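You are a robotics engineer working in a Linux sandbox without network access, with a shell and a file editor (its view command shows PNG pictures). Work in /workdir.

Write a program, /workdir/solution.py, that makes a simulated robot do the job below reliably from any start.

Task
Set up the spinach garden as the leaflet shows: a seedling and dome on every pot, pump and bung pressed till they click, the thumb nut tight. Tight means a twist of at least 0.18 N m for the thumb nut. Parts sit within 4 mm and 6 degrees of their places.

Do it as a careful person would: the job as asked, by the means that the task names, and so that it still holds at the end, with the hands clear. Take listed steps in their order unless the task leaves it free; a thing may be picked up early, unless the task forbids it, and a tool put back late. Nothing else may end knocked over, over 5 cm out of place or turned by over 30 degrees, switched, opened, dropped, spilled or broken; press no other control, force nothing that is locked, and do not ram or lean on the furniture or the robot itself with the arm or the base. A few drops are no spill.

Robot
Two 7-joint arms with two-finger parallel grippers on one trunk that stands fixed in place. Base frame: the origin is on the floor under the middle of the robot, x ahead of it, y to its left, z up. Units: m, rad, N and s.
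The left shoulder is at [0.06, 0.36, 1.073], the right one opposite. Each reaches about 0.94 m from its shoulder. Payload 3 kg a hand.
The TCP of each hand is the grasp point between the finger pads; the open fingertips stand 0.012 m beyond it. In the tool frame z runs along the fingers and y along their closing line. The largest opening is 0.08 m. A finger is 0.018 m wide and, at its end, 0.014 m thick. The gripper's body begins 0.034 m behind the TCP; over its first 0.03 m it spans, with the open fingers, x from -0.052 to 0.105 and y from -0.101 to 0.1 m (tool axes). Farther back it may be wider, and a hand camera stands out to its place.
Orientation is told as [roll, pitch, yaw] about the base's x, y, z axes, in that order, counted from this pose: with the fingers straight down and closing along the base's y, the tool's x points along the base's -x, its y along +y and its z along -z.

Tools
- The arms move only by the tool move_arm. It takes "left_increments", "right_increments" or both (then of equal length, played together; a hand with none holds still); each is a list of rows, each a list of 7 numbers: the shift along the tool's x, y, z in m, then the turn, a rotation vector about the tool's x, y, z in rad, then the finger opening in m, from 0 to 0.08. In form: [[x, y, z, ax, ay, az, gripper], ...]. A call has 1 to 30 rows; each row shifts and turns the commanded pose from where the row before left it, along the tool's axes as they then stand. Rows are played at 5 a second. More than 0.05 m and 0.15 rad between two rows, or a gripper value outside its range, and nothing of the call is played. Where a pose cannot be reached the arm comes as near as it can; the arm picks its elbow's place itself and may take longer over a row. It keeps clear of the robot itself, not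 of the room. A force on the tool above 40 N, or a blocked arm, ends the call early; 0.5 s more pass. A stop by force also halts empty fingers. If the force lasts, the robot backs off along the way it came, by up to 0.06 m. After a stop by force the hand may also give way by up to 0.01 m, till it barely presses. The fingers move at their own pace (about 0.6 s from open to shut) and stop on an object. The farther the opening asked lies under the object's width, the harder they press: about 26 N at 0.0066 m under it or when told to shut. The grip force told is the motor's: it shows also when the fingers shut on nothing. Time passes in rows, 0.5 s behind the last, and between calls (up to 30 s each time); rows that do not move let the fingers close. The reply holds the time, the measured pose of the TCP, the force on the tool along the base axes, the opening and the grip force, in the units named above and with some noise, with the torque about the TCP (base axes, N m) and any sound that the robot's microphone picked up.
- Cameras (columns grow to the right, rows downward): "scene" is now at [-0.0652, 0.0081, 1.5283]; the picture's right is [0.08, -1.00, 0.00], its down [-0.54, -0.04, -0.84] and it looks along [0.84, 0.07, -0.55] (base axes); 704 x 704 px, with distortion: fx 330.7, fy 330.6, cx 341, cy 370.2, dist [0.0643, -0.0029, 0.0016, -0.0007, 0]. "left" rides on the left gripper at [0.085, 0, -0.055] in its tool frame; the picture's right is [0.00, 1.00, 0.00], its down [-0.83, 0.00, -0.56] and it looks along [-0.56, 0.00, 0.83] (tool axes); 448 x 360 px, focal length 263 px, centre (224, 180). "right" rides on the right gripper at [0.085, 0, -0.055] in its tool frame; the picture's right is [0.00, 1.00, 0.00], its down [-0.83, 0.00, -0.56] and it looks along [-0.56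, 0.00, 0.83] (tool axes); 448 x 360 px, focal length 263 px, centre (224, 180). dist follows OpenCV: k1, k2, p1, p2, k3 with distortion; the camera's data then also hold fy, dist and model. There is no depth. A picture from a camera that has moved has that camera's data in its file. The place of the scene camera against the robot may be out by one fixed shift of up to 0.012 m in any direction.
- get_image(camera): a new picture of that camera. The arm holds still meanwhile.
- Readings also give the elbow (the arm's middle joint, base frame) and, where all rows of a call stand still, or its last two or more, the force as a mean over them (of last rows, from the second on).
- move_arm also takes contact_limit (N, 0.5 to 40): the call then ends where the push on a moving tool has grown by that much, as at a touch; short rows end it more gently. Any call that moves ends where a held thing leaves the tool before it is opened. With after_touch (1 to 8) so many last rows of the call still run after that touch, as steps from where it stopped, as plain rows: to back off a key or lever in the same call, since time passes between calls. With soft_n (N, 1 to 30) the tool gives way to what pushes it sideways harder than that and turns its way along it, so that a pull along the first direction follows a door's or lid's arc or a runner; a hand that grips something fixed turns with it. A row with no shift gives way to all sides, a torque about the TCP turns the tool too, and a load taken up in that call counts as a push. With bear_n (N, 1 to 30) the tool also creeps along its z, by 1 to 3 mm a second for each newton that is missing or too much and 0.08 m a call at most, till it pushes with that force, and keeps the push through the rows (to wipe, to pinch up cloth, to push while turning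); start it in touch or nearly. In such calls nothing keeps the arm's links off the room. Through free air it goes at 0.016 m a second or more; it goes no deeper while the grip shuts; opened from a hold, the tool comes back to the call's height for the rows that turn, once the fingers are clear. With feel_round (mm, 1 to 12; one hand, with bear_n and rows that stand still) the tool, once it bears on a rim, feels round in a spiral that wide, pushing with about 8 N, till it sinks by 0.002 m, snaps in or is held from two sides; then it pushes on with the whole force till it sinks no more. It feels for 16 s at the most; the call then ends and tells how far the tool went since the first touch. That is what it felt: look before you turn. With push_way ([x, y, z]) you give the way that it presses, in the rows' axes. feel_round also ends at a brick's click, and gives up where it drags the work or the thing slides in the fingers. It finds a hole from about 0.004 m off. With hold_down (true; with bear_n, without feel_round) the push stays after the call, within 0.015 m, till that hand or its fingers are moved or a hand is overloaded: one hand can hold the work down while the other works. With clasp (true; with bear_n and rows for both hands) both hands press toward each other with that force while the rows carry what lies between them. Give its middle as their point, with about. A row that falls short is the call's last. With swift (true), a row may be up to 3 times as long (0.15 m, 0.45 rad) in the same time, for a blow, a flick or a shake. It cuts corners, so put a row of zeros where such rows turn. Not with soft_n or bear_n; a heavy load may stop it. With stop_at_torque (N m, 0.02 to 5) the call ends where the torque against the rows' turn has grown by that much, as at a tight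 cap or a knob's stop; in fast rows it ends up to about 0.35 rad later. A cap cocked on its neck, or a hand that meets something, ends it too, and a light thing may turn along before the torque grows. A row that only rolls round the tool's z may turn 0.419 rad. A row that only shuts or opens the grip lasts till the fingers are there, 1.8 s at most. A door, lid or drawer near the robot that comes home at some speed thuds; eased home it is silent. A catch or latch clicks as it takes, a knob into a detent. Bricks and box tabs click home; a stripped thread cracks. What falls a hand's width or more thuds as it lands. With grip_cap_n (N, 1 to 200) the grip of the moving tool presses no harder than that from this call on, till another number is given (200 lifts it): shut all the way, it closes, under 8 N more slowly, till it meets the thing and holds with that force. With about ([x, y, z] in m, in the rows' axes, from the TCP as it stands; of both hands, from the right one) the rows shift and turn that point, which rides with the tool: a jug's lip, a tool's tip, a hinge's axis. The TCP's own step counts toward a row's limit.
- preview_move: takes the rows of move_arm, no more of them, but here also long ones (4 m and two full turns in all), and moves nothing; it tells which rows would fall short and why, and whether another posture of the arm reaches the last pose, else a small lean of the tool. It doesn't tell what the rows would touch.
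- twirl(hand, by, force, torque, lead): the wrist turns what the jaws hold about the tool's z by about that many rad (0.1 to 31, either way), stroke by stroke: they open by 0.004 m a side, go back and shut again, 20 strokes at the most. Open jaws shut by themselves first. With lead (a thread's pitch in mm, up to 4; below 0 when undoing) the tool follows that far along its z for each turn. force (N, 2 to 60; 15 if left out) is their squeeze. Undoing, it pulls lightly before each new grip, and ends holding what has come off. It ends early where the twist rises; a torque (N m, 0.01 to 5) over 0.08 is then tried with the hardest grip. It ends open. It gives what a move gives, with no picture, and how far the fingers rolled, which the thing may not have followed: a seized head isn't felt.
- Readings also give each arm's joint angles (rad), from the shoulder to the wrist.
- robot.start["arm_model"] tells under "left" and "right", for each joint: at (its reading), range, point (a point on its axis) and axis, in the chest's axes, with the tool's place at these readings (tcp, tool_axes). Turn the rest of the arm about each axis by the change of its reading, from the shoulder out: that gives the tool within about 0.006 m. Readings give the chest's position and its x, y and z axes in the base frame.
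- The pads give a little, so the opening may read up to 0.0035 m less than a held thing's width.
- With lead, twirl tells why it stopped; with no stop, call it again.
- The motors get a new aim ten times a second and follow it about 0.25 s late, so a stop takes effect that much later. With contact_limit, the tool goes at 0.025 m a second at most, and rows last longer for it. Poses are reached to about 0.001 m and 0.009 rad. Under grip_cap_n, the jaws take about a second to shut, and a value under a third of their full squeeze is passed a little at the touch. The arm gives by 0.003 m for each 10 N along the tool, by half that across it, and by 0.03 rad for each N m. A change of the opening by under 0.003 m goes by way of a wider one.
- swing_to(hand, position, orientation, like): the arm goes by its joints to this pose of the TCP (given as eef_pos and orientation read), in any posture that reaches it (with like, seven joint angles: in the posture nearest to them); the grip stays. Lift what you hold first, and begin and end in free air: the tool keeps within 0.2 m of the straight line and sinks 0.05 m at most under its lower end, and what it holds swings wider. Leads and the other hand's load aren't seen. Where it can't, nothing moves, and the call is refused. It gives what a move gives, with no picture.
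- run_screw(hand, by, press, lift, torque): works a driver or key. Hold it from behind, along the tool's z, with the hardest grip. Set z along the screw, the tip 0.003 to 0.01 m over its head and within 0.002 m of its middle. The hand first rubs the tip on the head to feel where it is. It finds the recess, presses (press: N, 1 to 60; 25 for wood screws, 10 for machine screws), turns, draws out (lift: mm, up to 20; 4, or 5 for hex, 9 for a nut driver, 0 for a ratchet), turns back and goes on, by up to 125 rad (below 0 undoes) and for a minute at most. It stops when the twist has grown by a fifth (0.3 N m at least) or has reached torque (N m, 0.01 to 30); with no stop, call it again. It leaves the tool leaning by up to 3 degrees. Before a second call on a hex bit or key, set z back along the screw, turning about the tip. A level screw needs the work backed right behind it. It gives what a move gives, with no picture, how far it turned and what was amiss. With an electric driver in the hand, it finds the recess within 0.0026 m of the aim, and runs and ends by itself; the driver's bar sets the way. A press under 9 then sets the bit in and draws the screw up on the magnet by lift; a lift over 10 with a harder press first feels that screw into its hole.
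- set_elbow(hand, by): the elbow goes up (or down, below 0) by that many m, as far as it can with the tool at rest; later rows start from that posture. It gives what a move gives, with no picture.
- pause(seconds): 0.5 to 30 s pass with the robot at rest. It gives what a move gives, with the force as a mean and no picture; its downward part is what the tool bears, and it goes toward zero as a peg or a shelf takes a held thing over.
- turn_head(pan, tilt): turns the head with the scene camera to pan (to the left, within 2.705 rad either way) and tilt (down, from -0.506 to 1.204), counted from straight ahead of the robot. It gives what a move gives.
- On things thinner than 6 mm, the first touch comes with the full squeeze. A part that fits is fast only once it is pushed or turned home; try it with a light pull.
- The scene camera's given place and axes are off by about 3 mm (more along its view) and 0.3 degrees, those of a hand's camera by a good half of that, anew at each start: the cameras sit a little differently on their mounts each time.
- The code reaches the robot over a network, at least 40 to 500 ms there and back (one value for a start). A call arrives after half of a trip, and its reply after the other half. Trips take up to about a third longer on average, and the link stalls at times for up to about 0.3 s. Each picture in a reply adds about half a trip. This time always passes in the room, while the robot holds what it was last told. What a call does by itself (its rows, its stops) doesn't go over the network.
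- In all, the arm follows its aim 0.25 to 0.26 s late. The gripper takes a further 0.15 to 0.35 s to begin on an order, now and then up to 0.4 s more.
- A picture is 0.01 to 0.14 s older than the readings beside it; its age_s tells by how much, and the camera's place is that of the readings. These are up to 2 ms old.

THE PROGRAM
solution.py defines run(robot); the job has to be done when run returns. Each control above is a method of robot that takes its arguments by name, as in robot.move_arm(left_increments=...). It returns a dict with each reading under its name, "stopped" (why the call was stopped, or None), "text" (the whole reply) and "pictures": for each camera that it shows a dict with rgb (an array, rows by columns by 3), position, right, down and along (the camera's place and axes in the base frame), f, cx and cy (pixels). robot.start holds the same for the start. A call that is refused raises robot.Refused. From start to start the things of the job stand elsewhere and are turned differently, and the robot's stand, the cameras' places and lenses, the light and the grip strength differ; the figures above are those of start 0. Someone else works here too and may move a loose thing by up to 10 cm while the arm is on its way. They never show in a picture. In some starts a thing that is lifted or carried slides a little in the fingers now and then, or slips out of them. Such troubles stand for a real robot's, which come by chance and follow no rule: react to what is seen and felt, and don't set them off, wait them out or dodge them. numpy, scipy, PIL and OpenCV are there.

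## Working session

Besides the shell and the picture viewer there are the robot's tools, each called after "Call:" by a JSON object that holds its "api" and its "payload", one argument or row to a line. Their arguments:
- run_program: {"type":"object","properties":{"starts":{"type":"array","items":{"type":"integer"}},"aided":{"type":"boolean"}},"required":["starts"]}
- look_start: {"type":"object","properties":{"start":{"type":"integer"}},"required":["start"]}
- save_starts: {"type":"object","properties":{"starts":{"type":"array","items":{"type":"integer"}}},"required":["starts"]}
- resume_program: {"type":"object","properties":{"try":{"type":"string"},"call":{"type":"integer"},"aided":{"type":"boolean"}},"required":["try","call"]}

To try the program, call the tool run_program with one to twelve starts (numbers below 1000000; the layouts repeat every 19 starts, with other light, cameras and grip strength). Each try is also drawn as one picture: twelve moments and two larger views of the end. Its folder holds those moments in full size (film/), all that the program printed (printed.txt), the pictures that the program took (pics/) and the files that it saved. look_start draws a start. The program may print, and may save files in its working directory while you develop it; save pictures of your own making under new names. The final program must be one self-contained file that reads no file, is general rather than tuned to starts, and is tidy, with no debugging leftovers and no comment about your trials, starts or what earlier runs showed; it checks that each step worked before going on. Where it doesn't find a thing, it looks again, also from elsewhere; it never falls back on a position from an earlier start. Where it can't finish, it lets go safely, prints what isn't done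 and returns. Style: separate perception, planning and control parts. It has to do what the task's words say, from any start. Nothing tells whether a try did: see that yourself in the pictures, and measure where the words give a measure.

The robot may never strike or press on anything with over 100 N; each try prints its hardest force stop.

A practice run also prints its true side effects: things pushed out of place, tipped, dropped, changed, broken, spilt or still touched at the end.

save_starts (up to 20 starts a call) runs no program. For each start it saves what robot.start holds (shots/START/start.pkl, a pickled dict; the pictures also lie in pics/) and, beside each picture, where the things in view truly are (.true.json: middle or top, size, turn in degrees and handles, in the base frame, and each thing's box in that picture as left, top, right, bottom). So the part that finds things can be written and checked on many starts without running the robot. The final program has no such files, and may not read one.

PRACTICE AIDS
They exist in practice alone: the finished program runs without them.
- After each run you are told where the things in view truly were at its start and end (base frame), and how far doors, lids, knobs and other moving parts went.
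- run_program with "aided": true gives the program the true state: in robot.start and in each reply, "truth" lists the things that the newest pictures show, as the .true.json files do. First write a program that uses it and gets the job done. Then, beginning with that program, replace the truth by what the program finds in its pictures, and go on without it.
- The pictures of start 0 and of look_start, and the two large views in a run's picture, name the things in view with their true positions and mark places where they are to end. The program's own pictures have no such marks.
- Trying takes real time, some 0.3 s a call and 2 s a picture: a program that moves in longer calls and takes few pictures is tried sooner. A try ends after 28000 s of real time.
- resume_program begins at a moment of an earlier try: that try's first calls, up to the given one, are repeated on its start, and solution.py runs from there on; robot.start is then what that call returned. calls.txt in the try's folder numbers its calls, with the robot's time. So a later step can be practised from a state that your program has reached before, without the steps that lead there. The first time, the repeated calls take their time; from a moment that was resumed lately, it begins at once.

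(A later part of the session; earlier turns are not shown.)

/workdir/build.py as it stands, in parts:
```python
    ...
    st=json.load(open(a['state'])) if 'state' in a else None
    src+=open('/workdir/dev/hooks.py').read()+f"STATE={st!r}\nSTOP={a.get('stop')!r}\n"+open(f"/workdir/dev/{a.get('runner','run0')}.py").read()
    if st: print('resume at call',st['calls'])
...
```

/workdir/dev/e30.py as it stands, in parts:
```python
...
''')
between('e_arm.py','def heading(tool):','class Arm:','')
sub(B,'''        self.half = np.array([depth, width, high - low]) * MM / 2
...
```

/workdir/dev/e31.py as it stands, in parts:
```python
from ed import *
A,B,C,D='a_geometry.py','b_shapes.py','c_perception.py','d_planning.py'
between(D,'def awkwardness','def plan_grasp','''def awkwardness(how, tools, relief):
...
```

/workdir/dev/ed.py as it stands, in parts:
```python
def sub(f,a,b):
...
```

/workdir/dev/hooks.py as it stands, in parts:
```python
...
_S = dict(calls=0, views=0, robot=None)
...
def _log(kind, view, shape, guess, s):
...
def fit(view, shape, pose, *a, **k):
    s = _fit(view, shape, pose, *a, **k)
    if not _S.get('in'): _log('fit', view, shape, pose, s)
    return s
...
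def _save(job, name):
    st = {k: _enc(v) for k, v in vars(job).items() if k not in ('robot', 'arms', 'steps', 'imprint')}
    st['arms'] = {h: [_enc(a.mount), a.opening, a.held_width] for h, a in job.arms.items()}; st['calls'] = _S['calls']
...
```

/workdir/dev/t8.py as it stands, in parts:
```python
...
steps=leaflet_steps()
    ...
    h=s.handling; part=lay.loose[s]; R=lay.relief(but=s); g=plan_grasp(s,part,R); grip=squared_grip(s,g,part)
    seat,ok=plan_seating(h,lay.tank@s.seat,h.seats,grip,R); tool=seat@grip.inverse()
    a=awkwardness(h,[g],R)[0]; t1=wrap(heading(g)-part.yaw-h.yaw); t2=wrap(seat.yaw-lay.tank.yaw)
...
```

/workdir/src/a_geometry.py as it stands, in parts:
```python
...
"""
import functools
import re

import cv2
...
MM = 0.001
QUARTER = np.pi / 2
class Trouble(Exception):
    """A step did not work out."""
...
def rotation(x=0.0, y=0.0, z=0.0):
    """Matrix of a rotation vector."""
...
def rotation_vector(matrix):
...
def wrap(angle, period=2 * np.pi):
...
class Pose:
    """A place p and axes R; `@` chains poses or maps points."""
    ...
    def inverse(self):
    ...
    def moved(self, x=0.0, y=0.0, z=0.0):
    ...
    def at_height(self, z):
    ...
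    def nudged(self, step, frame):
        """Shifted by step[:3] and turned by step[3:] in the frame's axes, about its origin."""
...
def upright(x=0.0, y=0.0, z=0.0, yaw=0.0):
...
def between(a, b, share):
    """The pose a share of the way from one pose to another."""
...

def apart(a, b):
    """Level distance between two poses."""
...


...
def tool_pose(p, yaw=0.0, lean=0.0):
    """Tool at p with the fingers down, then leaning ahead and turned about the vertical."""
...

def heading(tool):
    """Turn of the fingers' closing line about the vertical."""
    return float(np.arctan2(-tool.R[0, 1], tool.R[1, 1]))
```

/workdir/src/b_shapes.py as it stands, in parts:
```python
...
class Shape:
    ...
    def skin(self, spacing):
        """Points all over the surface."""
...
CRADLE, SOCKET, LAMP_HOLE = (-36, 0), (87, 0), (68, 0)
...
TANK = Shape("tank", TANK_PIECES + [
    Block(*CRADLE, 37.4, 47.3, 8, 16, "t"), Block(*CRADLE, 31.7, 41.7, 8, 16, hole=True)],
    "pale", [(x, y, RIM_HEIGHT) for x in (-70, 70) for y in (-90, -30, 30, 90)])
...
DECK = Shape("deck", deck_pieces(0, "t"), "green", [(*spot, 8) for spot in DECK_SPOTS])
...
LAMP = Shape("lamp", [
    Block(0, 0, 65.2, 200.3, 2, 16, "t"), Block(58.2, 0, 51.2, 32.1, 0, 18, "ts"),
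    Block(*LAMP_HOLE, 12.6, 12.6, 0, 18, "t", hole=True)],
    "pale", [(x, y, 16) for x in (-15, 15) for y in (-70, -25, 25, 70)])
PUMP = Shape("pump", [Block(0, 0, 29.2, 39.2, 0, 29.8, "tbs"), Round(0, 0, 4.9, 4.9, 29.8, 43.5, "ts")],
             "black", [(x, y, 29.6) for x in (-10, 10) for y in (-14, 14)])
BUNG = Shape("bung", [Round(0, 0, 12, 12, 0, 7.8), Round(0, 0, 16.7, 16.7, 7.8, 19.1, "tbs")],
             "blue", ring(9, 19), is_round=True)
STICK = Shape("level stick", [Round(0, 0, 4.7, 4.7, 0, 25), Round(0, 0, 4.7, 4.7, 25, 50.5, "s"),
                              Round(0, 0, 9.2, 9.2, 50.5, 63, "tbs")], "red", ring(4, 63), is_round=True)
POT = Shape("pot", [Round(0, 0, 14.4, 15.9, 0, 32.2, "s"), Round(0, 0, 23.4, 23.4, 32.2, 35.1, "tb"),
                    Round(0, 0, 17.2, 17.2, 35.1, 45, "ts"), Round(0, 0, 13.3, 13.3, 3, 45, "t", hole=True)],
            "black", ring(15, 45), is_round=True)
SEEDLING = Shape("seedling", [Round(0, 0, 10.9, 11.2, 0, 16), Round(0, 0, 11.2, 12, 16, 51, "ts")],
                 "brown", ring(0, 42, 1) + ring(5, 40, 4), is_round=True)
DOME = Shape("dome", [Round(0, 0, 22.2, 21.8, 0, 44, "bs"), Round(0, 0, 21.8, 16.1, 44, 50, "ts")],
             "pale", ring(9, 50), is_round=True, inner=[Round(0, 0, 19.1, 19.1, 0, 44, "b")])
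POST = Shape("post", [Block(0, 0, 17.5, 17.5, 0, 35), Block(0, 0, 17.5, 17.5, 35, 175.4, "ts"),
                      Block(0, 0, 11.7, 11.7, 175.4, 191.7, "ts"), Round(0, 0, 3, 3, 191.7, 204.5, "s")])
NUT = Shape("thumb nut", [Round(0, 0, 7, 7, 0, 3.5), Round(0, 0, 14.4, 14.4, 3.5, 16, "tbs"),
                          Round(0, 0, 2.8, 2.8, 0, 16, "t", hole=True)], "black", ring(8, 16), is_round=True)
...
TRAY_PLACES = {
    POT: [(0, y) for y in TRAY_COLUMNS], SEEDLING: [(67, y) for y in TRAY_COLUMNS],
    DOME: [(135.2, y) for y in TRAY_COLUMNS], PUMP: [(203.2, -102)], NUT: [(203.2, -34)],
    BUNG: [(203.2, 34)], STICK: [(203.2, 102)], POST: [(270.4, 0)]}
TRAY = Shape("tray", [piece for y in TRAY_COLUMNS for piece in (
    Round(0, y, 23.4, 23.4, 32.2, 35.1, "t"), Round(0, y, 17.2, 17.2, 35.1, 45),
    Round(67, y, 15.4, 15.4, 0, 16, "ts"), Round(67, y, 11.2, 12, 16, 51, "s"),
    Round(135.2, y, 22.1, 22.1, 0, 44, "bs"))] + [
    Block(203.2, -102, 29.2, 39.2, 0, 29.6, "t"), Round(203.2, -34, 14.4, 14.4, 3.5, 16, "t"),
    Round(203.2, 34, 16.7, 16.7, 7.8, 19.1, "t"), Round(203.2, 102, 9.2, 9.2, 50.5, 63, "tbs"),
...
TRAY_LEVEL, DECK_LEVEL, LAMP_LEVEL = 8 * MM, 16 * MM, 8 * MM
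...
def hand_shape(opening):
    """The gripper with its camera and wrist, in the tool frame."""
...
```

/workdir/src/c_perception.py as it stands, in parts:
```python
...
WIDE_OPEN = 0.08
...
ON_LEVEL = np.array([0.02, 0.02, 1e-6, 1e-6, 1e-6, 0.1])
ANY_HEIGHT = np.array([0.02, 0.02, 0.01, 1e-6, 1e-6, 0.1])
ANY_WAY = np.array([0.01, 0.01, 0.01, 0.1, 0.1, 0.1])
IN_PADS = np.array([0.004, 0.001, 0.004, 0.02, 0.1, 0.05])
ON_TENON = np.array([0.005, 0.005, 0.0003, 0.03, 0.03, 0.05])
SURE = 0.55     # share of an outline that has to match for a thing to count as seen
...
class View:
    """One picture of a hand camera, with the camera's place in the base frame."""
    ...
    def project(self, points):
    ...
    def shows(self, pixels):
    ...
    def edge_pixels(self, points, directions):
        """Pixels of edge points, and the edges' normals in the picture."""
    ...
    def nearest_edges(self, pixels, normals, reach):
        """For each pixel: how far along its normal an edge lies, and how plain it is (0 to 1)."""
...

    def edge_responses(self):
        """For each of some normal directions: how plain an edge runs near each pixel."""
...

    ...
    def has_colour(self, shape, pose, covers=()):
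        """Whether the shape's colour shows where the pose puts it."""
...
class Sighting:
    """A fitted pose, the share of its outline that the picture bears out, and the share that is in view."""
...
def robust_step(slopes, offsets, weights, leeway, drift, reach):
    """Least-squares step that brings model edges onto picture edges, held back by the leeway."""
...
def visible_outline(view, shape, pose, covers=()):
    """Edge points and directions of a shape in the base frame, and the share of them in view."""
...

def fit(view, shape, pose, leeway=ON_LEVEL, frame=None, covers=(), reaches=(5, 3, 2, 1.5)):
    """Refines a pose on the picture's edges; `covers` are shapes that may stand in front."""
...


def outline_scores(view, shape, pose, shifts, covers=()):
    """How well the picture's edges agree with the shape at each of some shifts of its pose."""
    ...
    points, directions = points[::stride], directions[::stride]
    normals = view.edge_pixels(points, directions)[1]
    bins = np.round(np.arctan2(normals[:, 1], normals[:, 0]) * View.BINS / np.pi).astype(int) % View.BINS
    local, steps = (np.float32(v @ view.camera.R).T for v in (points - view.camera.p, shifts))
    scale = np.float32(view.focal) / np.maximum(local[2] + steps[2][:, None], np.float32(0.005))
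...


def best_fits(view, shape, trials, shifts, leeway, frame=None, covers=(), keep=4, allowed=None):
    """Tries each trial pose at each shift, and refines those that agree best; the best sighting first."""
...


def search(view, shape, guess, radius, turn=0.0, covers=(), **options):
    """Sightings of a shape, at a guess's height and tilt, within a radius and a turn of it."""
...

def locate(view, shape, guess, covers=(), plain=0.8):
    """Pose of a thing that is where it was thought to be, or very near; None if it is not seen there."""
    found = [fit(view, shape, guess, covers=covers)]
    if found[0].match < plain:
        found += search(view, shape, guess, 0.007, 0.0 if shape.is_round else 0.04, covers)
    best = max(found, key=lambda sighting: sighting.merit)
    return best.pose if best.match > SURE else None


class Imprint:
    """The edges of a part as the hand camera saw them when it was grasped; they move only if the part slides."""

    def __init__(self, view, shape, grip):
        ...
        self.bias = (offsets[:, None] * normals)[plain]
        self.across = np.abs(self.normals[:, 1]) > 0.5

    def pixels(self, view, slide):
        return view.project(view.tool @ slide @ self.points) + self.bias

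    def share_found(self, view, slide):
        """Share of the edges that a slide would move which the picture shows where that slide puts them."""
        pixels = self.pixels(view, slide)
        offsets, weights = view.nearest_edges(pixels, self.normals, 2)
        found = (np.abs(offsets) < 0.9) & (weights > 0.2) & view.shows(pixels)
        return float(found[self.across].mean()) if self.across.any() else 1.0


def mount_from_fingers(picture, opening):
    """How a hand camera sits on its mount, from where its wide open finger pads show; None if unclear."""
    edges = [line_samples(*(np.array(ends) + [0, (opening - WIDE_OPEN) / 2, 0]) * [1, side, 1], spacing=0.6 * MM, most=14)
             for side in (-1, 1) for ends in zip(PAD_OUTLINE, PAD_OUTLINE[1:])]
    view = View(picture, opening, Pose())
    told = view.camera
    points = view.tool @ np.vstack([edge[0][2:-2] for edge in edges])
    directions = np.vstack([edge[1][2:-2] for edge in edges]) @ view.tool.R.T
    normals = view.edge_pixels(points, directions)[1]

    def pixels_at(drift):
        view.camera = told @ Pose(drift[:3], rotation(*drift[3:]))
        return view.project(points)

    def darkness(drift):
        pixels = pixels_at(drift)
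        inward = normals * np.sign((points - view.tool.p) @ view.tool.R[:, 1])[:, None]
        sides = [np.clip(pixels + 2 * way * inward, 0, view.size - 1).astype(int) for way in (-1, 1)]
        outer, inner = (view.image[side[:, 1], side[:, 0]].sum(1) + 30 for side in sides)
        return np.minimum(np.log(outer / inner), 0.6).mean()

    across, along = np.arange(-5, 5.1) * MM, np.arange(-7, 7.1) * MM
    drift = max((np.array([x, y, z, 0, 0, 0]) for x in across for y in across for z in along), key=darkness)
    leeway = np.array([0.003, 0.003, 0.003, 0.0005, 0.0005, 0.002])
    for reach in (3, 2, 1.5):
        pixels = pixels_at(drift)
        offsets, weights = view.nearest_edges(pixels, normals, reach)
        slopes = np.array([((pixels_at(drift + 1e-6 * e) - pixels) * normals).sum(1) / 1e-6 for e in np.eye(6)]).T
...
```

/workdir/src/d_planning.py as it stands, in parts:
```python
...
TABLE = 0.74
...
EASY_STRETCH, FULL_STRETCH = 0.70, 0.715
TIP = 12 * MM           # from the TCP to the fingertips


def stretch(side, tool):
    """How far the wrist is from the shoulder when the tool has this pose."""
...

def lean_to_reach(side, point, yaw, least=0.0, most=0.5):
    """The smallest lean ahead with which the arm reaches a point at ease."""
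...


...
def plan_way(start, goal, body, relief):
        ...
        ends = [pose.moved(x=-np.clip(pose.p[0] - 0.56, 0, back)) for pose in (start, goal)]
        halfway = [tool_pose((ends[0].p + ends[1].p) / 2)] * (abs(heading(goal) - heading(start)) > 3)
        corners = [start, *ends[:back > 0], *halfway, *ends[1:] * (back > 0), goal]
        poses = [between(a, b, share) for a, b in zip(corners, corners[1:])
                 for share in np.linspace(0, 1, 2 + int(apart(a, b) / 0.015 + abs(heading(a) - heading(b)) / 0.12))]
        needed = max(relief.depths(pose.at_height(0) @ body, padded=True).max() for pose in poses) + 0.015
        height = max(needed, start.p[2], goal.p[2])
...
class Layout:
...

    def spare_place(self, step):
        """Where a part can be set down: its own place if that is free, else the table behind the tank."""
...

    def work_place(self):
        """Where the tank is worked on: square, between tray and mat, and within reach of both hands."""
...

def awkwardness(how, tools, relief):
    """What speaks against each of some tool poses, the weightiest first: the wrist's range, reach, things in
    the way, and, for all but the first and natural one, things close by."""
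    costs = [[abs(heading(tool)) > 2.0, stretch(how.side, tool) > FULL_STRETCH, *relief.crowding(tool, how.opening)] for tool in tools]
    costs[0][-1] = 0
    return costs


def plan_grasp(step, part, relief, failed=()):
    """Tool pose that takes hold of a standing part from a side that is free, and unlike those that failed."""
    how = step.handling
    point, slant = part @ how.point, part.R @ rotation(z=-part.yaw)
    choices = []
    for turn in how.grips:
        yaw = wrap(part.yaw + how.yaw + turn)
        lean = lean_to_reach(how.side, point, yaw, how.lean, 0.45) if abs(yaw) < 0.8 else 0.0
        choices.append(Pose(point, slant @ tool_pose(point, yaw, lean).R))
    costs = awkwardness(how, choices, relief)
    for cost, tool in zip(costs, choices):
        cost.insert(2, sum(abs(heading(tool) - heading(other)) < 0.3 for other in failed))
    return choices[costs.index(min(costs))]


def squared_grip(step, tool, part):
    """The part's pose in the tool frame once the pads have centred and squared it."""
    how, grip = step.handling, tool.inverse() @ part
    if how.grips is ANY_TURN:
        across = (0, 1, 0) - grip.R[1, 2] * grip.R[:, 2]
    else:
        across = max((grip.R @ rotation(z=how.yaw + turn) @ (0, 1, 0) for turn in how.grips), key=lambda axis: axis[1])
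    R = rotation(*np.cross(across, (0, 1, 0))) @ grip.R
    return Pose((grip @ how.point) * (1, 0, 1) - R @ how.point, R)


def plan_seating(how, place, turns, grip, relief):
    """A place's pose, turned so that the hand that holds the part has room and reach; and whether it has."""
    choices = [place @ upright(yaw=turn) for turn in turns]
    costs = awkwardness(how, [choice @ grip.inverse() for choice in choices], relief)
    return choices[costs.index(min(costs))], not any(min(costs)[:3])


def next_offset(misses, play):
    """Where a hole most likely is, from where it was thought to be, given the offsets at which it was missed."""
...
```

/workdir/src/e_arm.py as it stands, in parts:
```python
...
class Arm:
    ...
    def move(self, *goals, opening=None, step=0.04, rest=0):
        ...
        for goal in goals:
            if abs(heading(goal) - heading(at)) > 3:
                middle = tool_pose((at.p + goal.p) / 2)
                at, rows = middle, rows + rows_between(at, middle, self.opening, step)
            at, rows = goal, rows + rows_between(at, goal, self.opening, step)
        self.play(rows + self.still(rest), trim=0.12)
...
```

```bash
cd /workdir/dev; cat > e32.py <<'E'
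from ed import *
A,B,C,D,E,F='a_geometry.py','b_shapes.py','c_perception.py','d_planning.py','e_arm.py','f_job.py'
between(A,'def heading(tool):',None,'''def heading(tool):
    """Turn of the fingers' closing line about the vertical, counted so that the wrists never pass its jump."""
    return float(wrap(np.arctan2(-tool.R[0, 1], tool.R[1, 1]) - 0.9) + 0.9)
''')
# ---- perception
between(C,'ANY_HEIGHT =','ANY_WAY','')
between(C,'def fit(view','def outline_scores','''def edge_equations(view, shape, pose, covers, axes, reach):
    """For each edge point in view: how it moves with the pose, how far its edge is, how plain; and the share in view."""
    points, directions, in_view = visible_outline(view, shape, pose, covers)
    if len(points) < 12:
        return np.zeros((0, 6)), np.zeros(0), np.zeros(0), in_view
    pixels, normals = view.edge_pixels(points, directions)
    motions = [np.tile(axis, (len(points), 1)) for axis in axes.R.T] + [np.cross(axis, points - axes.p) for axis in axes.R.T]
    slopes = np.array([((view.project(points + 1e-6 * m) - pixels) * normals).sum(1) / 1e-6 for m in motions]).T
    if shape.is_round:
        spin = axes.R.T @ pose.R[:, 2]
        slopes[:, 3:] -= np.outer(slopes[:, 3:] @ spin, spin)
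    return slopes, *view.nearest_edges(pixels, normals, reach), in_view


def fit(view, shape, pose, leeway=ON_LEVEL, frame=None, covers=(), reaches=(5, 3, 2, 1.5), also=()):
    """Refines a pose on the edges in a view, and `also` in others; `covers` are shapes that may stand in front."""
    frame = frame or Pose(pose.p)
    start, drift = pose, np.zeros(6)
    for reach in reaches:
        *columns, in_view = zip(*[edge_equations(one, shape, pose, covers, frame @ Pose(drift[:3]), reach) for one in (view, *also)])
        slopes, offsets, weights = (np.concatenate(column) for column in columns)
        if len(offsets) == 0:
            return Sighting(pose, 0.0, 0.0)
        step = robust_step(slopes, offsets, weights, leeway, drift, reach)
        drift = drift + step
        pose = start.nudged(drift, frame)
    match = float(np.mean(np.minimum(2 * weights, 1) * (np.abs(offsets - slopes @ step) < 0.9)))
    return Sighting(pose, match, max(in_view))


def fit_fallen(views, shape, pose, covers):
    """A pose refined on several views: in the attitude given, or in another if that fits much better."""
    level = fit(views[0], shape, pose, covers=covers, also=views[1:])
    free = fit(views[0], shape, pose, ANY_WAY, covers=covers, reaches=(8, 5, 3, 2, 2, 1.5), also=views[1:])
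    return free if free.match > level.match + 0.12 else level


''')
between(C,'def best_fits','def locate','''def search(view, shape, guess, radius, turn=0.0, covers=(), ground=None, keep=4):
    """Sightings of a shape within a radius and a turn of a guess, the best first.

    They have the guess's tilt, and its height unless a ground is given for them to rest on.
    """
    pitch = 2.5 * np.linalg.norm(guess @ shape.middle - view.camera.p) / view.focal
    extent = np.abs((shape.hull @ guess.R.T)[:, :2]).max()
    count = int(turn * extent / pitch / 1.5)
    tiles = int(np.ceil(radius / max(0.03, extent)))
    half = radius / tiles
    offsets = np.linspace(-half, half, 2 * int(np.ceil(half / pitch)) + 1)
    middles = (2 * np.arange(tiles) + 1 - tiles) * half
    level_shifts = np.array([(x, y, 0) for x in offsets for y in offsets])
    hits = []
    for x, y in itertools.product(middles, middles):
        for yaw in np.linspace(-turn, turn, 2 * count + 1) if count else [0.0]:
            pose = Pose(guess.p + (x, y, 0), rotation(z=yaw) @ guess.R)
            shifts = ground.rest(shape, pose, level_shifts) if ground else level_shifts
            scores = outline_scores(view, shape, pose, shifts, () if ground else covers)
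            hits += [(scores[i], pose.moved(*shifts[i])) for i in np.argsort(-scores)[:12]]
    marks = shape.hull[:: len(shape.hull) // 8]
    tried, found = [], []
    for _, pose in sorted(hits, key=lambda hit: -hit[0]):
        pixels = view.project(pose @ marks)
        if all(np.linalg.norm(pixels - other, axis=1).max() > 6 for other in tried) and view.has_colour(shape, pose, covers):
            tried.append(pixels)
            found.append(fit(view, shape, pose, covers=covers))
            if len(found) == keep:
                break
    return sorted(found, key=lambda sighting: -sighting.merit)


def attitudes(shape):
    """The ways in which a dropped part may come to rest, upright first; each with how far it may be turned."""
    if shape in (DECK, LAMP):
        slants = [(x, 0) for x in (-0.33, -0.15, 0.15, 0.33)] + [(0, y) for y in (-0.45, -0.2, 0.2, 0.45)]
        return [(rotation(), 0.9)] + [(rotation(x, y), 0.4) for x, y in slants]
    sides = [rotation(y=QUARTER - {POT: 0.27, STICK: 0.09}.get(shape, 0))] + [rotation(x=QUARTER)] * (shape is PUMP)
    return [(rotation(), 0 if shape.is_round else QUARTER)] + [(side, np.pi) for side in sides]


''')
sub(A,'import functools\n','import functools\nimport itertools\n')
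between(C,'''        self.across = np''','def mount_from_fingers','''
    def pixels(self, view, slide):
        return view.project(view.tool @ Pose(slide[:3], rotation(*slide[3:])) @ self.points) + self.bias

    def follow(self, view, slide, leeway):
        """A slide refined on a view, and the share of the telling edges that bear it out."""
        for reach in (2.5, 1.5):
            pixels = self.pixels(view, slide)
            offsets, weights = view.nearest_edges(pixels, self.normals, reach)
            weights = weights * view.shows(pixels)
            slopes = np.array([((self.pixels(view, slide + 1e-6 * e) - pixels) * self.normals).sum(1) / 1e-6 for e in np.eye(6)]).T
            step = robust_step(slopes, offsets, weights, leeway, slide, reach)
            slide = slide + step
        found = (np.abs(offsets - slopes @ step) < 0.9) & (weights > 0.2)
        return slide, float(found[np.abs(self.normals[:, 1]) > 0.5].mean())

    def slide(self, view):
        """How the part has slid since it was grasped, as a pose in the tool frame."""
        if (np.abs(self.normals[:, 1]) > 0.5).sum() < 10:
            return Pose()
        at_rest = self.follow(view, np.zeros(6), FINGERS_GIVE)[1]
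        print("    rest", round(at_rest, 2))
        if at_rest > 0.7:
            return Pose()
        bins = View.bins_of(self.normals)

        def score(slide):
            column, row = np.clip(np.round(self.pixels(view, slide)), 0, view.size - 1).astype(int).T
            return view.edge_responses()[bins, row, column].mean()

        trials = [np.array([0, 0, z * MM, 0, turn, 0]) for z in np.arange(-4, 10.1, 0.7) for turn in np.arange(-0.24, 0.25, 0.02)]
        trials = sorted(trials, key=score)[-12:]
        slide, share = max((self.follow(view, trial, SLIDING) for trial in trials), key=lambda found: found[1])
        print("    slid", np.round(slide * 1000, 1), round(share, 2))
        return Pose(slide[:3], rotation(*slide[3:])) if share > max(0.65, at_rest + 0.25) else Pose()


''')
sub(C,'ON_TENON =','''FINGERS_GIVE = np.array([0.0001, 0.0005, 0.0001, 0.003, 0.001, 0.003])
SLIDING = np.array([0.001, 0.0005, 0.005, 0.003, 0.05, 0.003])
ON_TENON =''')
sub(C,'''    normals = view.edge_pixels(points, directions)[1]
    bins = np.round(np.arctan2(normals[:, 1], normals[:, 0]) * View.BINS / np.pi).astype(int) % View.BINS
''','''    bins = View.bins_of(view.edge_pixels(points, directions)[1])
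''')
sub(C,'''    def edge_responses(self):''','''    @classmethod
    def bins_of(cls, normals):
        return np.round(np.arctan2(normals[:, 1], normals[:, 0]) * cls.BINS / np.pi).astype(int) % cls.BINS

    def edge_responses(self):''')
# ---- planning
sub(D,'''def lean_to_reach(''','''def overturns_wrist(side, tool):
    x, y, _ = tool.p - SHOULDERS[side]
    return not -2.0 < (heading(tool) - np.arctan2(y, x)) * (1 if side == "right" else -1) < 3.45


def lean_to_reach(''')
sub(D,'''        halfway = [tool_pose((ends[0].p + ends[1].p) / 2)] * (abs(heading(goal) - heading(start)) > 3)
        corners = [start, *ends[:back > 0], *halfway, *ends[1:] * (back > 0), goal]
        poses = [between(a, b, share) for a, b in zip(corners, corners[1:])
                 for share in np.linspace(0, 1, 2 + int(apart(a, b) / 0.015 + abs(heading(a) - heading(b)) / 0.12))]
''','''        if abs(heading(goal) - heading(start)) > 2.4:
            ends.insert(1, tool_pose((ends[0].p + ends[1].p) / 2, (heading(goal) + heading(start)) / 2))
        corners = [start, *ends, goal] if back else ends
        poses = [between(a, b, share) for a, b in zip(corners, corners[1:])
                 for share in np.linspace(0, 1, 2 + int(apart(a, b) / 0.015 + turn_between(a, b) / 0.12))]
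''')
sub(A,'def apart(a, b):','''def turn_between(a, b):
    return float(np.linalg.norm(rotation_vector(a.R.T @ b.R)))


def apart(a, b):''')
between(D,'    def spare_place','    def work_place','''    def spare_places(self, step):
        """Level places where a part might be set down, its own first."""
        if step.shape in (DECK, LAMP):
            return [self.home(step)]
        homes = [self.tray @ upright(x * MM, y * MM) for shape in (POT, DOME, PUMP, NUT, BUNG) for x, y in TRAY_PLACES[shape]]
        behind = [self.tank @ upright(x, y) for x in (0.15, 0.19, 0.23) for y in (-0.07, -0.03)]
        return sorted(homes, key=lambda place: apart(place, self.home(step))) + behind

''')
between(D,'def awkwardness','def squared_grip','''def awkwardness(how, tools, relief):
    """What speaks against each of some tool poses, the weightiest first: that the arm cannot take it, things in
    the way, and, for all but the first and natural one, things close by."""
    costs = [[overturns_wrist(how.side, tool) or stretch(how.side, tool) > FULL_STRETCH, *relief.crowding(tool, how.opening)]
             for tool in tools]
    costs[0][-1] = 0
    return costs


def standing_grasps(how, part):
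    point, slant = part @ how.point, part.R @ rotation(z=-part.yaw)
    for turn in how.grips:
        yaw = wrap(part.yaw + how.yaw + turn)
        lean = lean_to_reach(how.side, point, yaw, how.lean, 0.45) if abs(yaw) < 0.8 else 0.0
        yield Pose(point, slant @ tool_pose(point, yaw, lean).R)


def lying_grasps(how, part, ground):
    """Grasps of a toppled part: slanting from its top end, so that it can be stood up, else from above."""
    point, axis = part @ (how.point + (0, 0, MM)), part.R[:, 2]
    toward = np.arctan2(axis[1], axis[0])
    for yaw, lean in ((toward, RIGHTING_LEAN - part.tilt), (toward, 0.0), (toward + np.pi, 0.0)):
        lowest = ground + TIP * np.cos(lean) + 9 * MM * abs(np.sin(lean)) + 2 * MM
        yield tool_pose((*point[:2], max(point[2], lowest)), yaw, lean)


def plan_grasp(step, part, relief, failed=()):
    """Tool pose that takes hold of a part from a side that is free, and unlike those that failed."""
    how = step.handling
    if part.tilt < TOPPLED:
        choices = list(standing_grasps(how, part))
    else:
        choices = list(lying_grasps(how, part, (part @ step.shape.hull)[:, 2].min()))
    costs = awkwardness(how, choices, relief)
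    for cost, tool in zip(costs, choices):
        cost.insert(1, sum(turn_between(tool, other) < 0.3 for other in failed))
    return choices[costs.index(min(costs))]


''')
sub(D,'not any(min(costs)[:3])','not any(min(costs)[:2])')
sub(D,'def next_offset','''def plan_setting_down(step, grip, attitude, layout):
    """Where a held part can be set down for a better grip: standing if that can be done, else lying as it was
    taken, with its top toward the robot."""
    how, relief = step.handling, layout.relief(but=step)
    axis = attitude[:, 2]
    turned = rotation(z=np.pi - np.arctan2(axis[1], axis[0])) @ attitude
    for lying in (False, True):
        for spot in layout.spare_places(step):
            if lying:
                place = Pose(spot.p + (how.point[2] / 2, 0, 0), turned)
                place = place.at_height(place.p[2] + spot.p[2] - (place @ step.shape.hull)[:, 2].min())
            else:
                place = spot
            if step.shape not in (DECK, LAMP) and relief.depths(place @ step.shape.hull, padded=True).max() > MM:
                continue
            turns = [0.0, -0.4, -0.8] if lying else NO_TURN if step.shape in (DECK, LAMP) else ANY_TURN
            choices = [Pose(place.p, rotation(z=turn) @ place.R) for turn in turns]
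            for choice, cost in zip(choices, awkwardness(how, [choice @ grip.inverse() for choice in choices], relief)):
                if not any(cost):
                    again = plan_grasp(step, choice, relief)
                    if not any(awkwardness(how, [again], relief)[0]) and not (lying and again.R[2, 2] < -0.99):
                        return choice
    raise Trouble("there is no room to set it down")


def next_offset''')
sub(D,"TIP = 12 * MM           # from the TCP to the fingertips\n","""TIP = 12 * MM           # from the TCP to the fingertips
TOPPLED = 0.7           # tilt beyond which a part lies
RIGHTING_LEAN = 0.75    # of the tool against a part that is being stood up
""")
# ---- arm
between(E,'            if abs(heading(goal) - heading(at)) > 3:','            at, rows = goal','')
E
python3 e32.py
cat > ../src/f_job.py <<'E'
# =============================================================================
# Control: the job
# =============================================================================

ATTEMPTS = 8
NUT_PITCH, NUT_TWIST = 1 * MM, 0.26
NUT_STROKE = (2.2, -1.3)    # headings between which the hand turns the nut


class Job:
    """The steps of the work, each with its checks."""

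    def __init__(self, robot):
        self.robot = robot
        self.arms = {side: Arm(robot, side) for side in SHOULDERS}
        self.steps = leaflet_steps()
        self.layout = None
        self.begin(None)

    def begin(self, step):
        self.step = step            # the step in hand
        self.grip = None            # pose of the held part in the tool frame
        self.imprint = None         # how it looked when it was grasped
        self.failed = []            # grasps of it that did not work
        self.overviews = []         # views in which it was found after it had gone astray
        self.last_held = None       # where the hand was when something last went wrong

    # --- Moving about ---

    def travel(self, arm, goal, opening=None):
        """Goes up, across and down to a pose, clear of all that is known; by feel where it gets narrow."""
        span = self.step.handling.opening if arm.held_width else opening or arm.opening
        body = hand_shape(span).skin(4 * MM)
        if arm.held_width:
            body = np.vstack([body, self.grip @ self.step.shape.skin(4 * MM)])
        relief = self.layout.relief(but=self.step if arm.held_width else None)
        way = plan_way(arm.aim, goal, body, relief)
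        if way[-1].p[2] > goal.p[2] + 0.01 and relief.crowding(goal, span)[0]:
            arm.move(*way, opening=opening, rest=1)
            if arm.descend((goal.p[2], 5 * MM)):
                self.failed.append(goal)
                raise Trouble("the hand met something")
            arm.play(arm.still(2))
        else:
            arm.move(*way, goal, opening=opening, rest=2)

    def park(self, arm):
        self.travel(arm, self.layout.parking(arm.side), WIDE_OPEN)

    # --- Finding things ---

    def find_base(self, arm, shape, guess, turn):
        """Pose of the tank, the tray or the deck at the start; if it is not plain, from other viewpoints too."""
        view = View(self.robot.start["pictures"][arm.side], arm.width, arm.mount)
        for offset in (0.0, 0.1, -0.1, None):
            found = search(view, shape, guess, 0.18, turn)
            if found and found[0].merit > SURE:
                return found[0].pose
            if offset is not None:
                arm.move(tool_pose((0.58, guess.p[1] + offset, TABLE + 0.33)), rest=2)
                view = arm.look()
        raise Trouble(f"the {shape.name} is not to be seen")

    def survey(self):
        """Finds the tank, the tray and the deck."""
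        for side, arm in self.arms.items():
            arm.mount = mount_from_fingers(self.robot.start["pictures"][side], arm.width) or Pose()
        self.layout = Layout(self.steps,
                             self.find_base(self.arms["left"], TANK, upright(0.8, 0, TABLE), 0.6),
                             self.find_base(self.arms["right"], TRAY, upright(0.66, -0.3, TABLE + TRAY_LEVEL), 0.3),
                             self.find_base(self.arms["left"], DECK, upright(0.72, 0.3, TABLE + DECK_LEVEL), 0.35))

    def overview(self, arm, middle, yaw):
        """A view from high up, or None if the arm cannot get there."""
        try:
            self.travel(arm, viewpoint(arm.side, (*middle[:2], TABLE + 0.02 + 0.06 * self.layout.has(POST)), 0.36, yaw), WIDE_OPEN)
        except Trouble:
            return None
        return arm.look()

    def hunt(self, step):
        """Looks from several sides for a part that is not where it was thought to be, standing or fallen."""
        arm, layout, shape = self.arms[step.handling.side], self.layout, step.shape
        last, relief, covers = layout.loose[step], layout.relief(but=step), layout.things(but=step)
        middles = [(last.p + (self.last_held or last).p) / 2, layout.tank.p, layout.home(step).p]
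        views, poses = [], []
        for middle, yaw in itertools.product(middles, (0.0, QUARTER, -1.2)):
            view = self.overview(arm, middle, yaw)
            if view is None:
                continue
            views.append(view)
            for attitude, turn in attitudes(shape):
                guess = Pose(middle, rotation(z=layout.home(step).yaw) @ attitude).at_height(TABLE + 0.02)
                found = search(view, shape, guess, 0.18, turn, covers, relief)
                poses += [sighting.pose for sighting in found if sighting.match > 0.3]
                if found and found[0].merit > 0.88:
                    break
            found = sorted((fit_fallen(views[::-1], shape, pose, covers) for pose in poses), key=lambda sighting: -sighting.merit)
            poses = [sighting.pose for sighting in found[:8]]
            if found and found[0].merit > (0.88, 0.7, SURE)[min(len(views), 3) - 1]:
                layout.loose[step], self.overviews = poses[0], views
                return
        raise Trouble("it is nowhere to be seen")

    def update_tank(self, view, covers=(), doubt=0.0):
        """Finds the tank anew; returns how far it was off. A change within the view's doubt is not believed."""
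        layout = self.layout
        before, shape, covers = layout.tank, layout.tank_shape(), layout.parts(but=self.step) + list(covers)
        seen = locate(view, shape, before, covers, plain=1.0)
        if seen.match < 0.7:
            seen = max([seen] + search(view, shape, before, 0.12, 0.6), key=lambda sighting: sighting.merit)
        if seen.match < SURE:
            raise Trouble("the tank is not to be seen")
        change = apart(before, seen.pose) + 0.1 * abs(seen.pose.yaw - before.yaw)
        if change > doubt:
            layout.tank = seen.pose
        return change

    # --- The tank ---

    def pull_tank(self):
        """Draws the tank within reach, with the open fingers behind its front wall."""
        arm, layout = self.arms["left"], self.layout

        def hook(tank, x, z):
            return tool_pose(tank @ (x, 0, z), tank.yaw, lean)

        goal = layout.work_place()
        for _ in range(4):
            lean = lean_to_reach("left", layout.tank @ (-0.04, 0, 0.07), layout.tank.yaw)
            arm.move(hook(layout.tank, -0.04, 0.125), opening=WIDE_OPEN)
            if self.update_tank(arm.look()) < 0.005:
                break
        start = layout.tank
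        arm.move(hook(start, -0.04, 0.095))
        if arm.descend((TABLE + 0.068, 0.004)):
            raise Trouble("the fingers met something over the tank")
        way = [upright(*(start.p + share * (goal.p - start.p)), start.yaw + turn * wrap(goal.yaw - start.yaw))
               for share, turn in ((0, 0), (0.5, 0.8), (1, 1))]
        arm.move(*[hook(tank, -0.054, 0.068) for tank in way], step=0.012)
        arm.move(hook(goal, -0.04, 0.068), hook(goal, -0.04, 0.125), viewpoint("left", goal @ (0, 0, 0.076), 0.24))
        layout.tank = goal
        self.update_tank(arm.look())
        self.park(arm)

    # --- Picking up and setting down ---

    def approach(self, step):
        """Brings the open fingers over a loose part; returns the grasp, planned on a picture from there."""
        how, layout = step.handling, self.layout
        arm, relief, covers = self.arms[how.side], layout.relief(but=step), layout.things(but=step)
        for _ in range(6):
            part = layout.loose[step]
            hover = plan_grasp(step, part, relief, self.failed).moved(z=max(headroom(step, part), 0.045 + TIP - how.point[2]) + 0.02)
            self.travel(arm, hover, WIDE_OPEN if step.shape in (DECK, LAMP) else how.opening)
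            view = arm.look()
            seen = locate(view, step.shape, part, covers)
            if self.overviews:
                freely = fit_fallen([view, *self.overviews], step.shape, part, covers)
                seen = seen if seen.match > max(freely.match, 0.8) else freely
            if seen.match < SURE:
                self.hunt(step)
                continue
            layout.loose[step] = seen.pose
            grasp = plan_grasp(step, seen.pose, relief, self.failed)
            if apart(grasp, hover) < 0.012 and turn_between(grasp, hover) < 0.15:
                return grasp
        raise Trouble("it could not be found for sure")

    def take_hold(self, step):
        how = step.handling
        arm = self.arms[how.side]
        grasp = self.approach(step)
        part, self.overviews = self.layout.loose[step], []
        arm.move(grasp.moved(z=headroom(step, part) + 0.008), opening=how.opening, step=0.02)
        if arm.descend((grasp.p[2], 0.004)) and arm.pose.p[2] > grasp.p[2] + 0.002:
            self.failed.append(grasp)
            raise Trouble("the fingers met something beside it")
        for _ in range(3):
            if arm.pose.p[2] < grasp.p[2] - 0.9 * MM:
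                arm.rise(arm.aim.p[2] + MM)
        arm.grasp(how.width, how.squeeze)
        self.grip = self.first_grip = squared_grip(step, arm.pose, part)
        self.imprint = Imprint(arm.look(), step.shape, self.grip)

    def check_grip(self, view):
        """Follows a part that has slid in the fingers; True if it has since the last look."""
        before, self.grip = self.grip, self.imprint.slide(view) @ self.first_grip
        return np.linalg.norm(before.p - self.grip.p) > MM or turn_between(before, self.grip) > 0.02

    def holding(self, place, height):
        """Tool pose that holds the part a height over a place."""
        return place.moved(z=height) @ self.grip.inverse()

    def release(self, step, place):
        """Opens the fingers and draws back."""
        arm = self.arms[step.handling.side]
        arm.set_fingers(step.handling.opening)
        self.layout.loose[step], self.last_held = place, None
        arm.rise(arm.aim.p[2] + headroom(step, place) + 0.03)

    def set_down(self, step):
        """Puts the held part on a free place, from where it can be taken with a better grip."""
        arm = self.arms[step.handling.side]
        place = plan_setting_down(step, self.grip, self.layout.loose[step].R, self.layout)
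        self.travel(arm, self.holding(place, 0.025))
        floor = self.holding(place, 0).p[2]
        if not arm.descend((floor + 0.006, 3 * MM), (floor - 0.008, MM), limit=2):
            raise Trouble("it did not touch down")
        self.failed = []
        self.release(step, place)

    # --- Setting in ---

    def find_lamp(self, view, covers=()):
        """Sighting of the lamp on the post, where it has some play."""
        tank = self.layout.tank
        pivot = tank @ self.steps[-1].seat
        guess = (tank @ self.steps[-2].seat).nudged(np.array([-0.002, 0, 0, 0, -0.025, 0]), pivot)
        return fit(view, LAMP, guess, ON_TENON, pivot, covers, reaches=(8, 5, 3, 2, 1.5))

    def pot_offset(self, view, step, held):
        """How far the pot under a seedling or dome stands off the middle of its hole."""
        pot = next(other for other in self.steps if other.shape is POT and other.number == step.number)
        seat = self.layout.tank @ pot.seat
        seen = fit(view, POT, seat, covers=self.layout.things(but=pot) + held)
        return seen.pose.p - seat.p if seen.match > SURE and apart(seen.pose, seat) < 3 * MM else np.zeros(3)

    def seating(self, step):
        """The seat, turned to suit the grip, and whether the hand has room and reach there."""
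        return plan_seating(step.handling, self.layout.tank @ step.seat, self.grip, self.layout.relief(but=step))

    def carry(self, step):
        """Brings the held part over its seat, and returns the seat as seen from there."""
        how = step.handling
        arm = self.arms[how.side]
        for _ in range(5):
            seat = self.seating(step)[0]
            self.travel(arm, self.holding(seat, how.hover))
            view = arm.look()
            if self.check_grip(view):
                continue
            held = [(step.shape, view.tool @ self.grip)]
            if step.shape is NUT:
                lamp = self.find_lamp(view, held)
                if lamp.match > 0.4:
                    return Pose(lamp.pose @ (*np.array(LAMP_HOLE) * MM, 0), seat.R).at_height(seat.p[2])
            tank_view, doubt = (self.arms["right"].look(), 0.004) if how.side == "left" else (view, 0.0)
            if self.update_tank(tank_view, held, doubt) < 0.005:
                seat = self.seating(step)[0]
                return seat.moved(*self.pot_offset(view, step, held)) if step.shape in (SEEDLING, DOME) else seat
        raise Trouble("it does not come to rest over its place")

    def press_home(self, step, floor):
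        """Lowers the held part till it touches, and presses on where that is due; True if it is home."""
        how = step.handling
        arm, clicks = self.arms[how.side], step.shape in (PUMP, BUNG)
        touched = arm.descend((floor + how.entry + 0.003, 3 * MM), (floor + how.entry - 0.003, MM),
                              (floor + 0.003, 3 * MM), (floor - 0.005, MM))
        print("gap", step.name, round((arm.pose.p[2] - floor) * 1000, 1))
        entered = 2 * MM < arm.pose.p[2] - floor < how.entry - 2.5 * MM and step.shape is not NUT
        if not arm.clicked if clicks else entered:
            touched = arm.descend((floor - 0.010, MM), limit=15 if clicks else 5)
            print("pressed", step.name, round((arm.pose.p[2] - floor) * 1000, 1))
        return arm.clicked if clicks else touched and arm.pose.p[2] - floor < (8 * MM if step.shape is NUT else 2.5 * MM)

    def insert(self, step, seat):
        """Lowers the held part into its place, trying round about if it lands on the rim."""
        how = step.handling
        arm, misses, bias = self.arms[how.side], [], np.zeros(2)
        for _ in range(14):
            wanted = next_offset(misses, how.play)
            seated = self.holding(seat.moved(*(wanted - bias)), 0)
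            arm.move(seated.moved(z=how.entry + 0.012), step=0.02)
            if self.press_home(step, seated.p[2]):
                return
            missed = (arm.pose @ self.grip.p - seat.p)[:2]
            print("missed", np.round(missed * 1000, 1), np.round(wanted * 1000, 1))
            bias += 0.6 * (missed - wanted)
            arm.rise(seated.p[2] + how.entry + 0.012)
            misses = [] if self.check_grip(arm.look()) else misses + [missed]
        raise Trouble("it does not go in")

    def tighten(self, step, seat):
        """Screws the nut down stroke by stroke till it is tight, then squares the lamp that has turned with it."""
        arm, (first, last) = self.arms["right"], NUT_STROKE
        axis = (seat.p + (self.layout.tank @ step.seat).p) / 2 + (0, 0, step.handling.point[2])
        gap = (arm.pose @ self.grip.p)[2] - seat.p[2]
        for _ in range(22):
            free = True
            while (left := heading(arm.pose) - last) > 0.1:
                angle = left if free else 0.08
                arm.roll(angle, 0.15 if free else 0.04, NUT_PITCH, **({"stop_at_torque": 0.1} if free else {}))
                free = free and not arm.stopped
                if arm.twist > NUT_TWIST:
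                    twist = arm.twist
                    arm.play(arm.still(2))
                    if twist + arm.twist > 2 * NUT_TWIST:
                        print("tight", round(gap * 1000, 1), round(twist, 2), round(arm.twist, 2))
                        self.square_lamp(arm)
                        return
            arm.set_fingers(step.handling.opening)
            gap = max(0.0, gap - NUT_PITCH * (first - last) / (2 * np.pi))
            arm.roll(heading(arm.pose) - first, 0.4)
            arm.move(tool_pose(axis + (0, 0, gap), first), rest=2)
            arm.grasp(step.handling.width)
        raise Trouble("it does not get tight")

    def square_lamp(self, arm):
        arm.roll(-0.04, 0.02)
        view = arm.look()
        lamp = self.find_lamp(view, [(NUT, upright(*(view.tool.p - (0, 0, 0.017))))])
        if lamp.match > SURE:
            arm.roll(np.clip(lamp.pose.yaw - self.layout.tank.yaw, -0.04, -0.001), 0.02)

    def let_go(self, step, seat):
        """Lets go of a part in its seat, and looks whether it sits."""
        how, layout = step.handling, self.layout
        arm = self.arms[how.side]
        self.release(step, seat)
        if step.shape is PUMP:
            self.park(arm)
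        view = arm.look()
        seen = self.find_lamp(view) if step.shape is LAMP else fit(view, step.shape, seat, covers=layout.things(but=step))
        if seen.match < 0.5 or apart(seen.pose, seat) > 0.005:
            raise Trouble("it does not sit in its place")
        print("seen", step.name, np.round((seen.pose.p - seat.p) * 1000, 1), round(np.degrees(seen.pose.tilt), 1), round(seen.match, 2))
        if step.shape in (PUMP, BUNG) and not arm.clicked:
            raise Trouble("it came loose again")
        del layout.loose[step]
        layout.fitted.append(step)
        if how.side == "left" or step.shape in (POST, NUT):
            self.park(arm)

    def fit_part(self, step):
        """Takes a part from wherever it is to its seat; False if it first had to be set down for a better grip."""
        how, layout = step.handling, self.layout
        arm = self.arms[how.side]
        self.take_hold(step)
        part, seat = layout.loose[step], layout.tank @ step.seat
        if apart(part, seat) < 4 * MM and part.tilt < 0.06 and part.p[2] < seat.p[2] + how.entry:
            seat = part.at_height(seat.p[2])
            home = step.shape is NUT or self.press_home(step, self.holding(seat, 0).p[2])
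        else:
            home = False
        if not home:
            arm.rise(arm.aim.p[2] + 0.04, step=0.01)
            if not self.seating(step)[1] or (part.tilt > 0.03 and step.shape in (DECK, LAMP)):
                self.set_down(step)
                return False
            seat = self.carry(step)
            self.insert(step, seat)
        if step.shape is NUT:
            self.tighten(step, seat)
        self.let_go(step, seat)
        return True

    def recover(self, step):
        """Frees the hand after a trouble."""
        arm = self.arms[step.handling.side]
        self.last_held = arm.pose
        if arm.held_width:
            arm.rise(arm.aim.p[2] + 0.02)
            self.set_down(step)
        else:
            arm.move(arm.aim.at_height(max(arm.aim.p[2] + 0.03, TABLE + 0.16)), opening=step.handling.opening)

    def complete(self, step):
        """Fits a part, starting anew when something goes wrong."""
        self.begin(step)
        self.arms[step.handling.side].clicked, last = False, None
        for _ in range(ATTEMPTS):
            try:
                if last:
                    self.recover(step)
                last = None
                if self.fit_part(step):
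                    return
            except Trouble as trouble:
                print("TROUBLE", step.name, trouble)
                last = trouble
        raise last or Trouble("no grip of it suits its place")

    def work(self):
        self.survey()
        self.pull_tank()
        for step in self.steps:
            self.complete(step)


def run(robot):
    Job(robot).work()
E
cat > e33.py <<'E'
from ed import *
A,B,C,D,E,F='a_geometry.py','b_shapes.py','c_perception.py','d_planning.py','e_arm.py','f_job.py'
between(C,'def locate','class Imprint','''def locate(view, shape, guess, covers=(), plain=0.8):
    """Sighting of a thing that is where it was thought to be, or very near."""
    found = [fit(view, shape, guess, covers=covers)]
    if found[0].match < plain:
        found += search(view, shape, guess, 0.007, 0.0 if shape.is_round else 0.04, covers)
    return max(found, key=lambda sighting: sighting.merit)


''')
sub(D,'def squared_grip','''def headroom(step, part):
    """How far the open fingers must rise from their grasp to be clear of a part."""
    return step.handling.top + TIP - step.handling.point[2] + 0.03 * np.sin(part.tilt)


def squared_grip''')
sub(D,'def plan_seating(how, place, turns, grip, relief):\n    """A place\'s pose,','def plan_seating(how, seat, grip, relief):\n    """A seat\'s pose,')
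sub(D,'[place @ upright(yaw=turn) for turn in turns]\n    costs','[seat @ upright(yaw=turn) for turn in how.seats]\n    costs')
sub(F,'''        self.imprint = None         # how it looked when it was grasped
''','''        self.first_grip = None      # the same when it was grasped
        self.imprint = None         # and how it looked then
''')
E
python3 e33.py; sed -i 's/,h.seats,grip/,grip/' t7.py t8.py; python3 t8.py | grep -v '\[\]$'; grep -h ' r ' ../runs/024_start4/printed.txt | tail -12 | sed -e 's/F\[.*ey/ey/' | cut -c1-150
```

```text
  #352 t665.7 r 2  p[726.5, -32.0, 979.8] o[0.004, -0.007, 1.099] ey-0.23 
  #353 t667.1 r 4  p[726.5, -32.1, 979.8] o[0.002, -0.009, 1.019] ey-0.23 
  #354 t668.5 r 4  p[726.4, -32.0, 979.8] o[0.003, -0.007, 0.936] ey-0.23 
  #355 t670.0 r 4  p[726.4, -31.9, 979.9] o[0.005, -0.002, 0.859] ey-0.23 
  #356 t671.0 r 2  p[726.4, -31.9, 979.9] o[0.005, -0.002, 0.857] ey-0.23 
  #357 t672.4 r 4  p[726.5, -31.8, 979.8] o[0.003, -0.004, 0.784] ey-0.23 
  #358 t673.5 r 2  p[726.5, -31.8, 979.8] o[0.004, -0.004, 0.782] ey-0.23 
  #359 t674.9 r 4  p[726.5, -31.8, 979.8] o[0.004, -0.003, 0.813] ey-0.23 
  #361 t676.6 r 4  p[726.4, -31.7, 979.8] o[0.004, -0.004, 0.852] ey-0.23 
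  #362 t677.8 r 1 {'grip_cap_n': 200} p[726.4, -31.6, 979.8] o[0.004, -0.004, 0.852] ey-0.23 
  #363 t678.9 r 2  p[726.5, -31.4, 1017.7] o[0.004, -0.006, 0.852] ey-0.23 
  #365 t681.9 r 11  p[670.4, -302.6, 1031.2] o[-0.004, -0.002, 1.567] ey-0.34 
```

```bash
cd /workdir; python3 - <<'E'
s=open('dev/run0.py').read().replace("    pass\n","    print('='*2100)\n"); open('dev/run0.py','w').write(s)
s=open('dev/hooks.py').read().replace("not in ('robot', 'arms', 'steps', 'imprint')","not in ('robot', 'arms', 'steps', 'imprint', 'overviews', 'failed')")
s=s.replace("if not _S.get('in'): _log(","if not _S.get('in') and not k.get('also'): _log(")
s+='''
_ff = fit_fallen
def fit_fallen(views, shape, pose, covers):
    _S['in'] = True
    try: s = _ff(views, shape, pose, covers)
    finally: _S['in'] = False
    if s.merit > .5: _log(f'fallen{len(views)}', views[0], shape, pose, s)
    return s
'''
open('dev/hooks.py','w').write(s)
E
cat > dev/sum.sh <<'E'
#!/bin/bash
# sum.sh RUNPREFIX : troubles, misses, slides per try
for d in /workdir/runs/$1*; do echo "--- $(basename $d)"; awk '/^== /{st=$0; sub(/== /,"",st); sub(/ \(after.*/,"",st)} /^missed/{c[st]++} /^TROUBLE|^FAILED|Trouble:|Error|ALL DONE|TRUE|^tight/{print substr($0,1,120) " " k} /^ *slid /{print st, r, $0, k} /^ *rest /{r=$2} /search r180/{if(st!="") h[st]++} /^ *#[0-9]/{k=$1} END{s=""; for(n in c) s=s n " x" c[n] "; "; t=""; for(n in h) t=t n " x" h[n] "; "; print "misses: " s " hunts: " t " calls " k}' $d/printed.txt | uniq; done
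E
python3 build.py dev
```

```text
1585 lines
```

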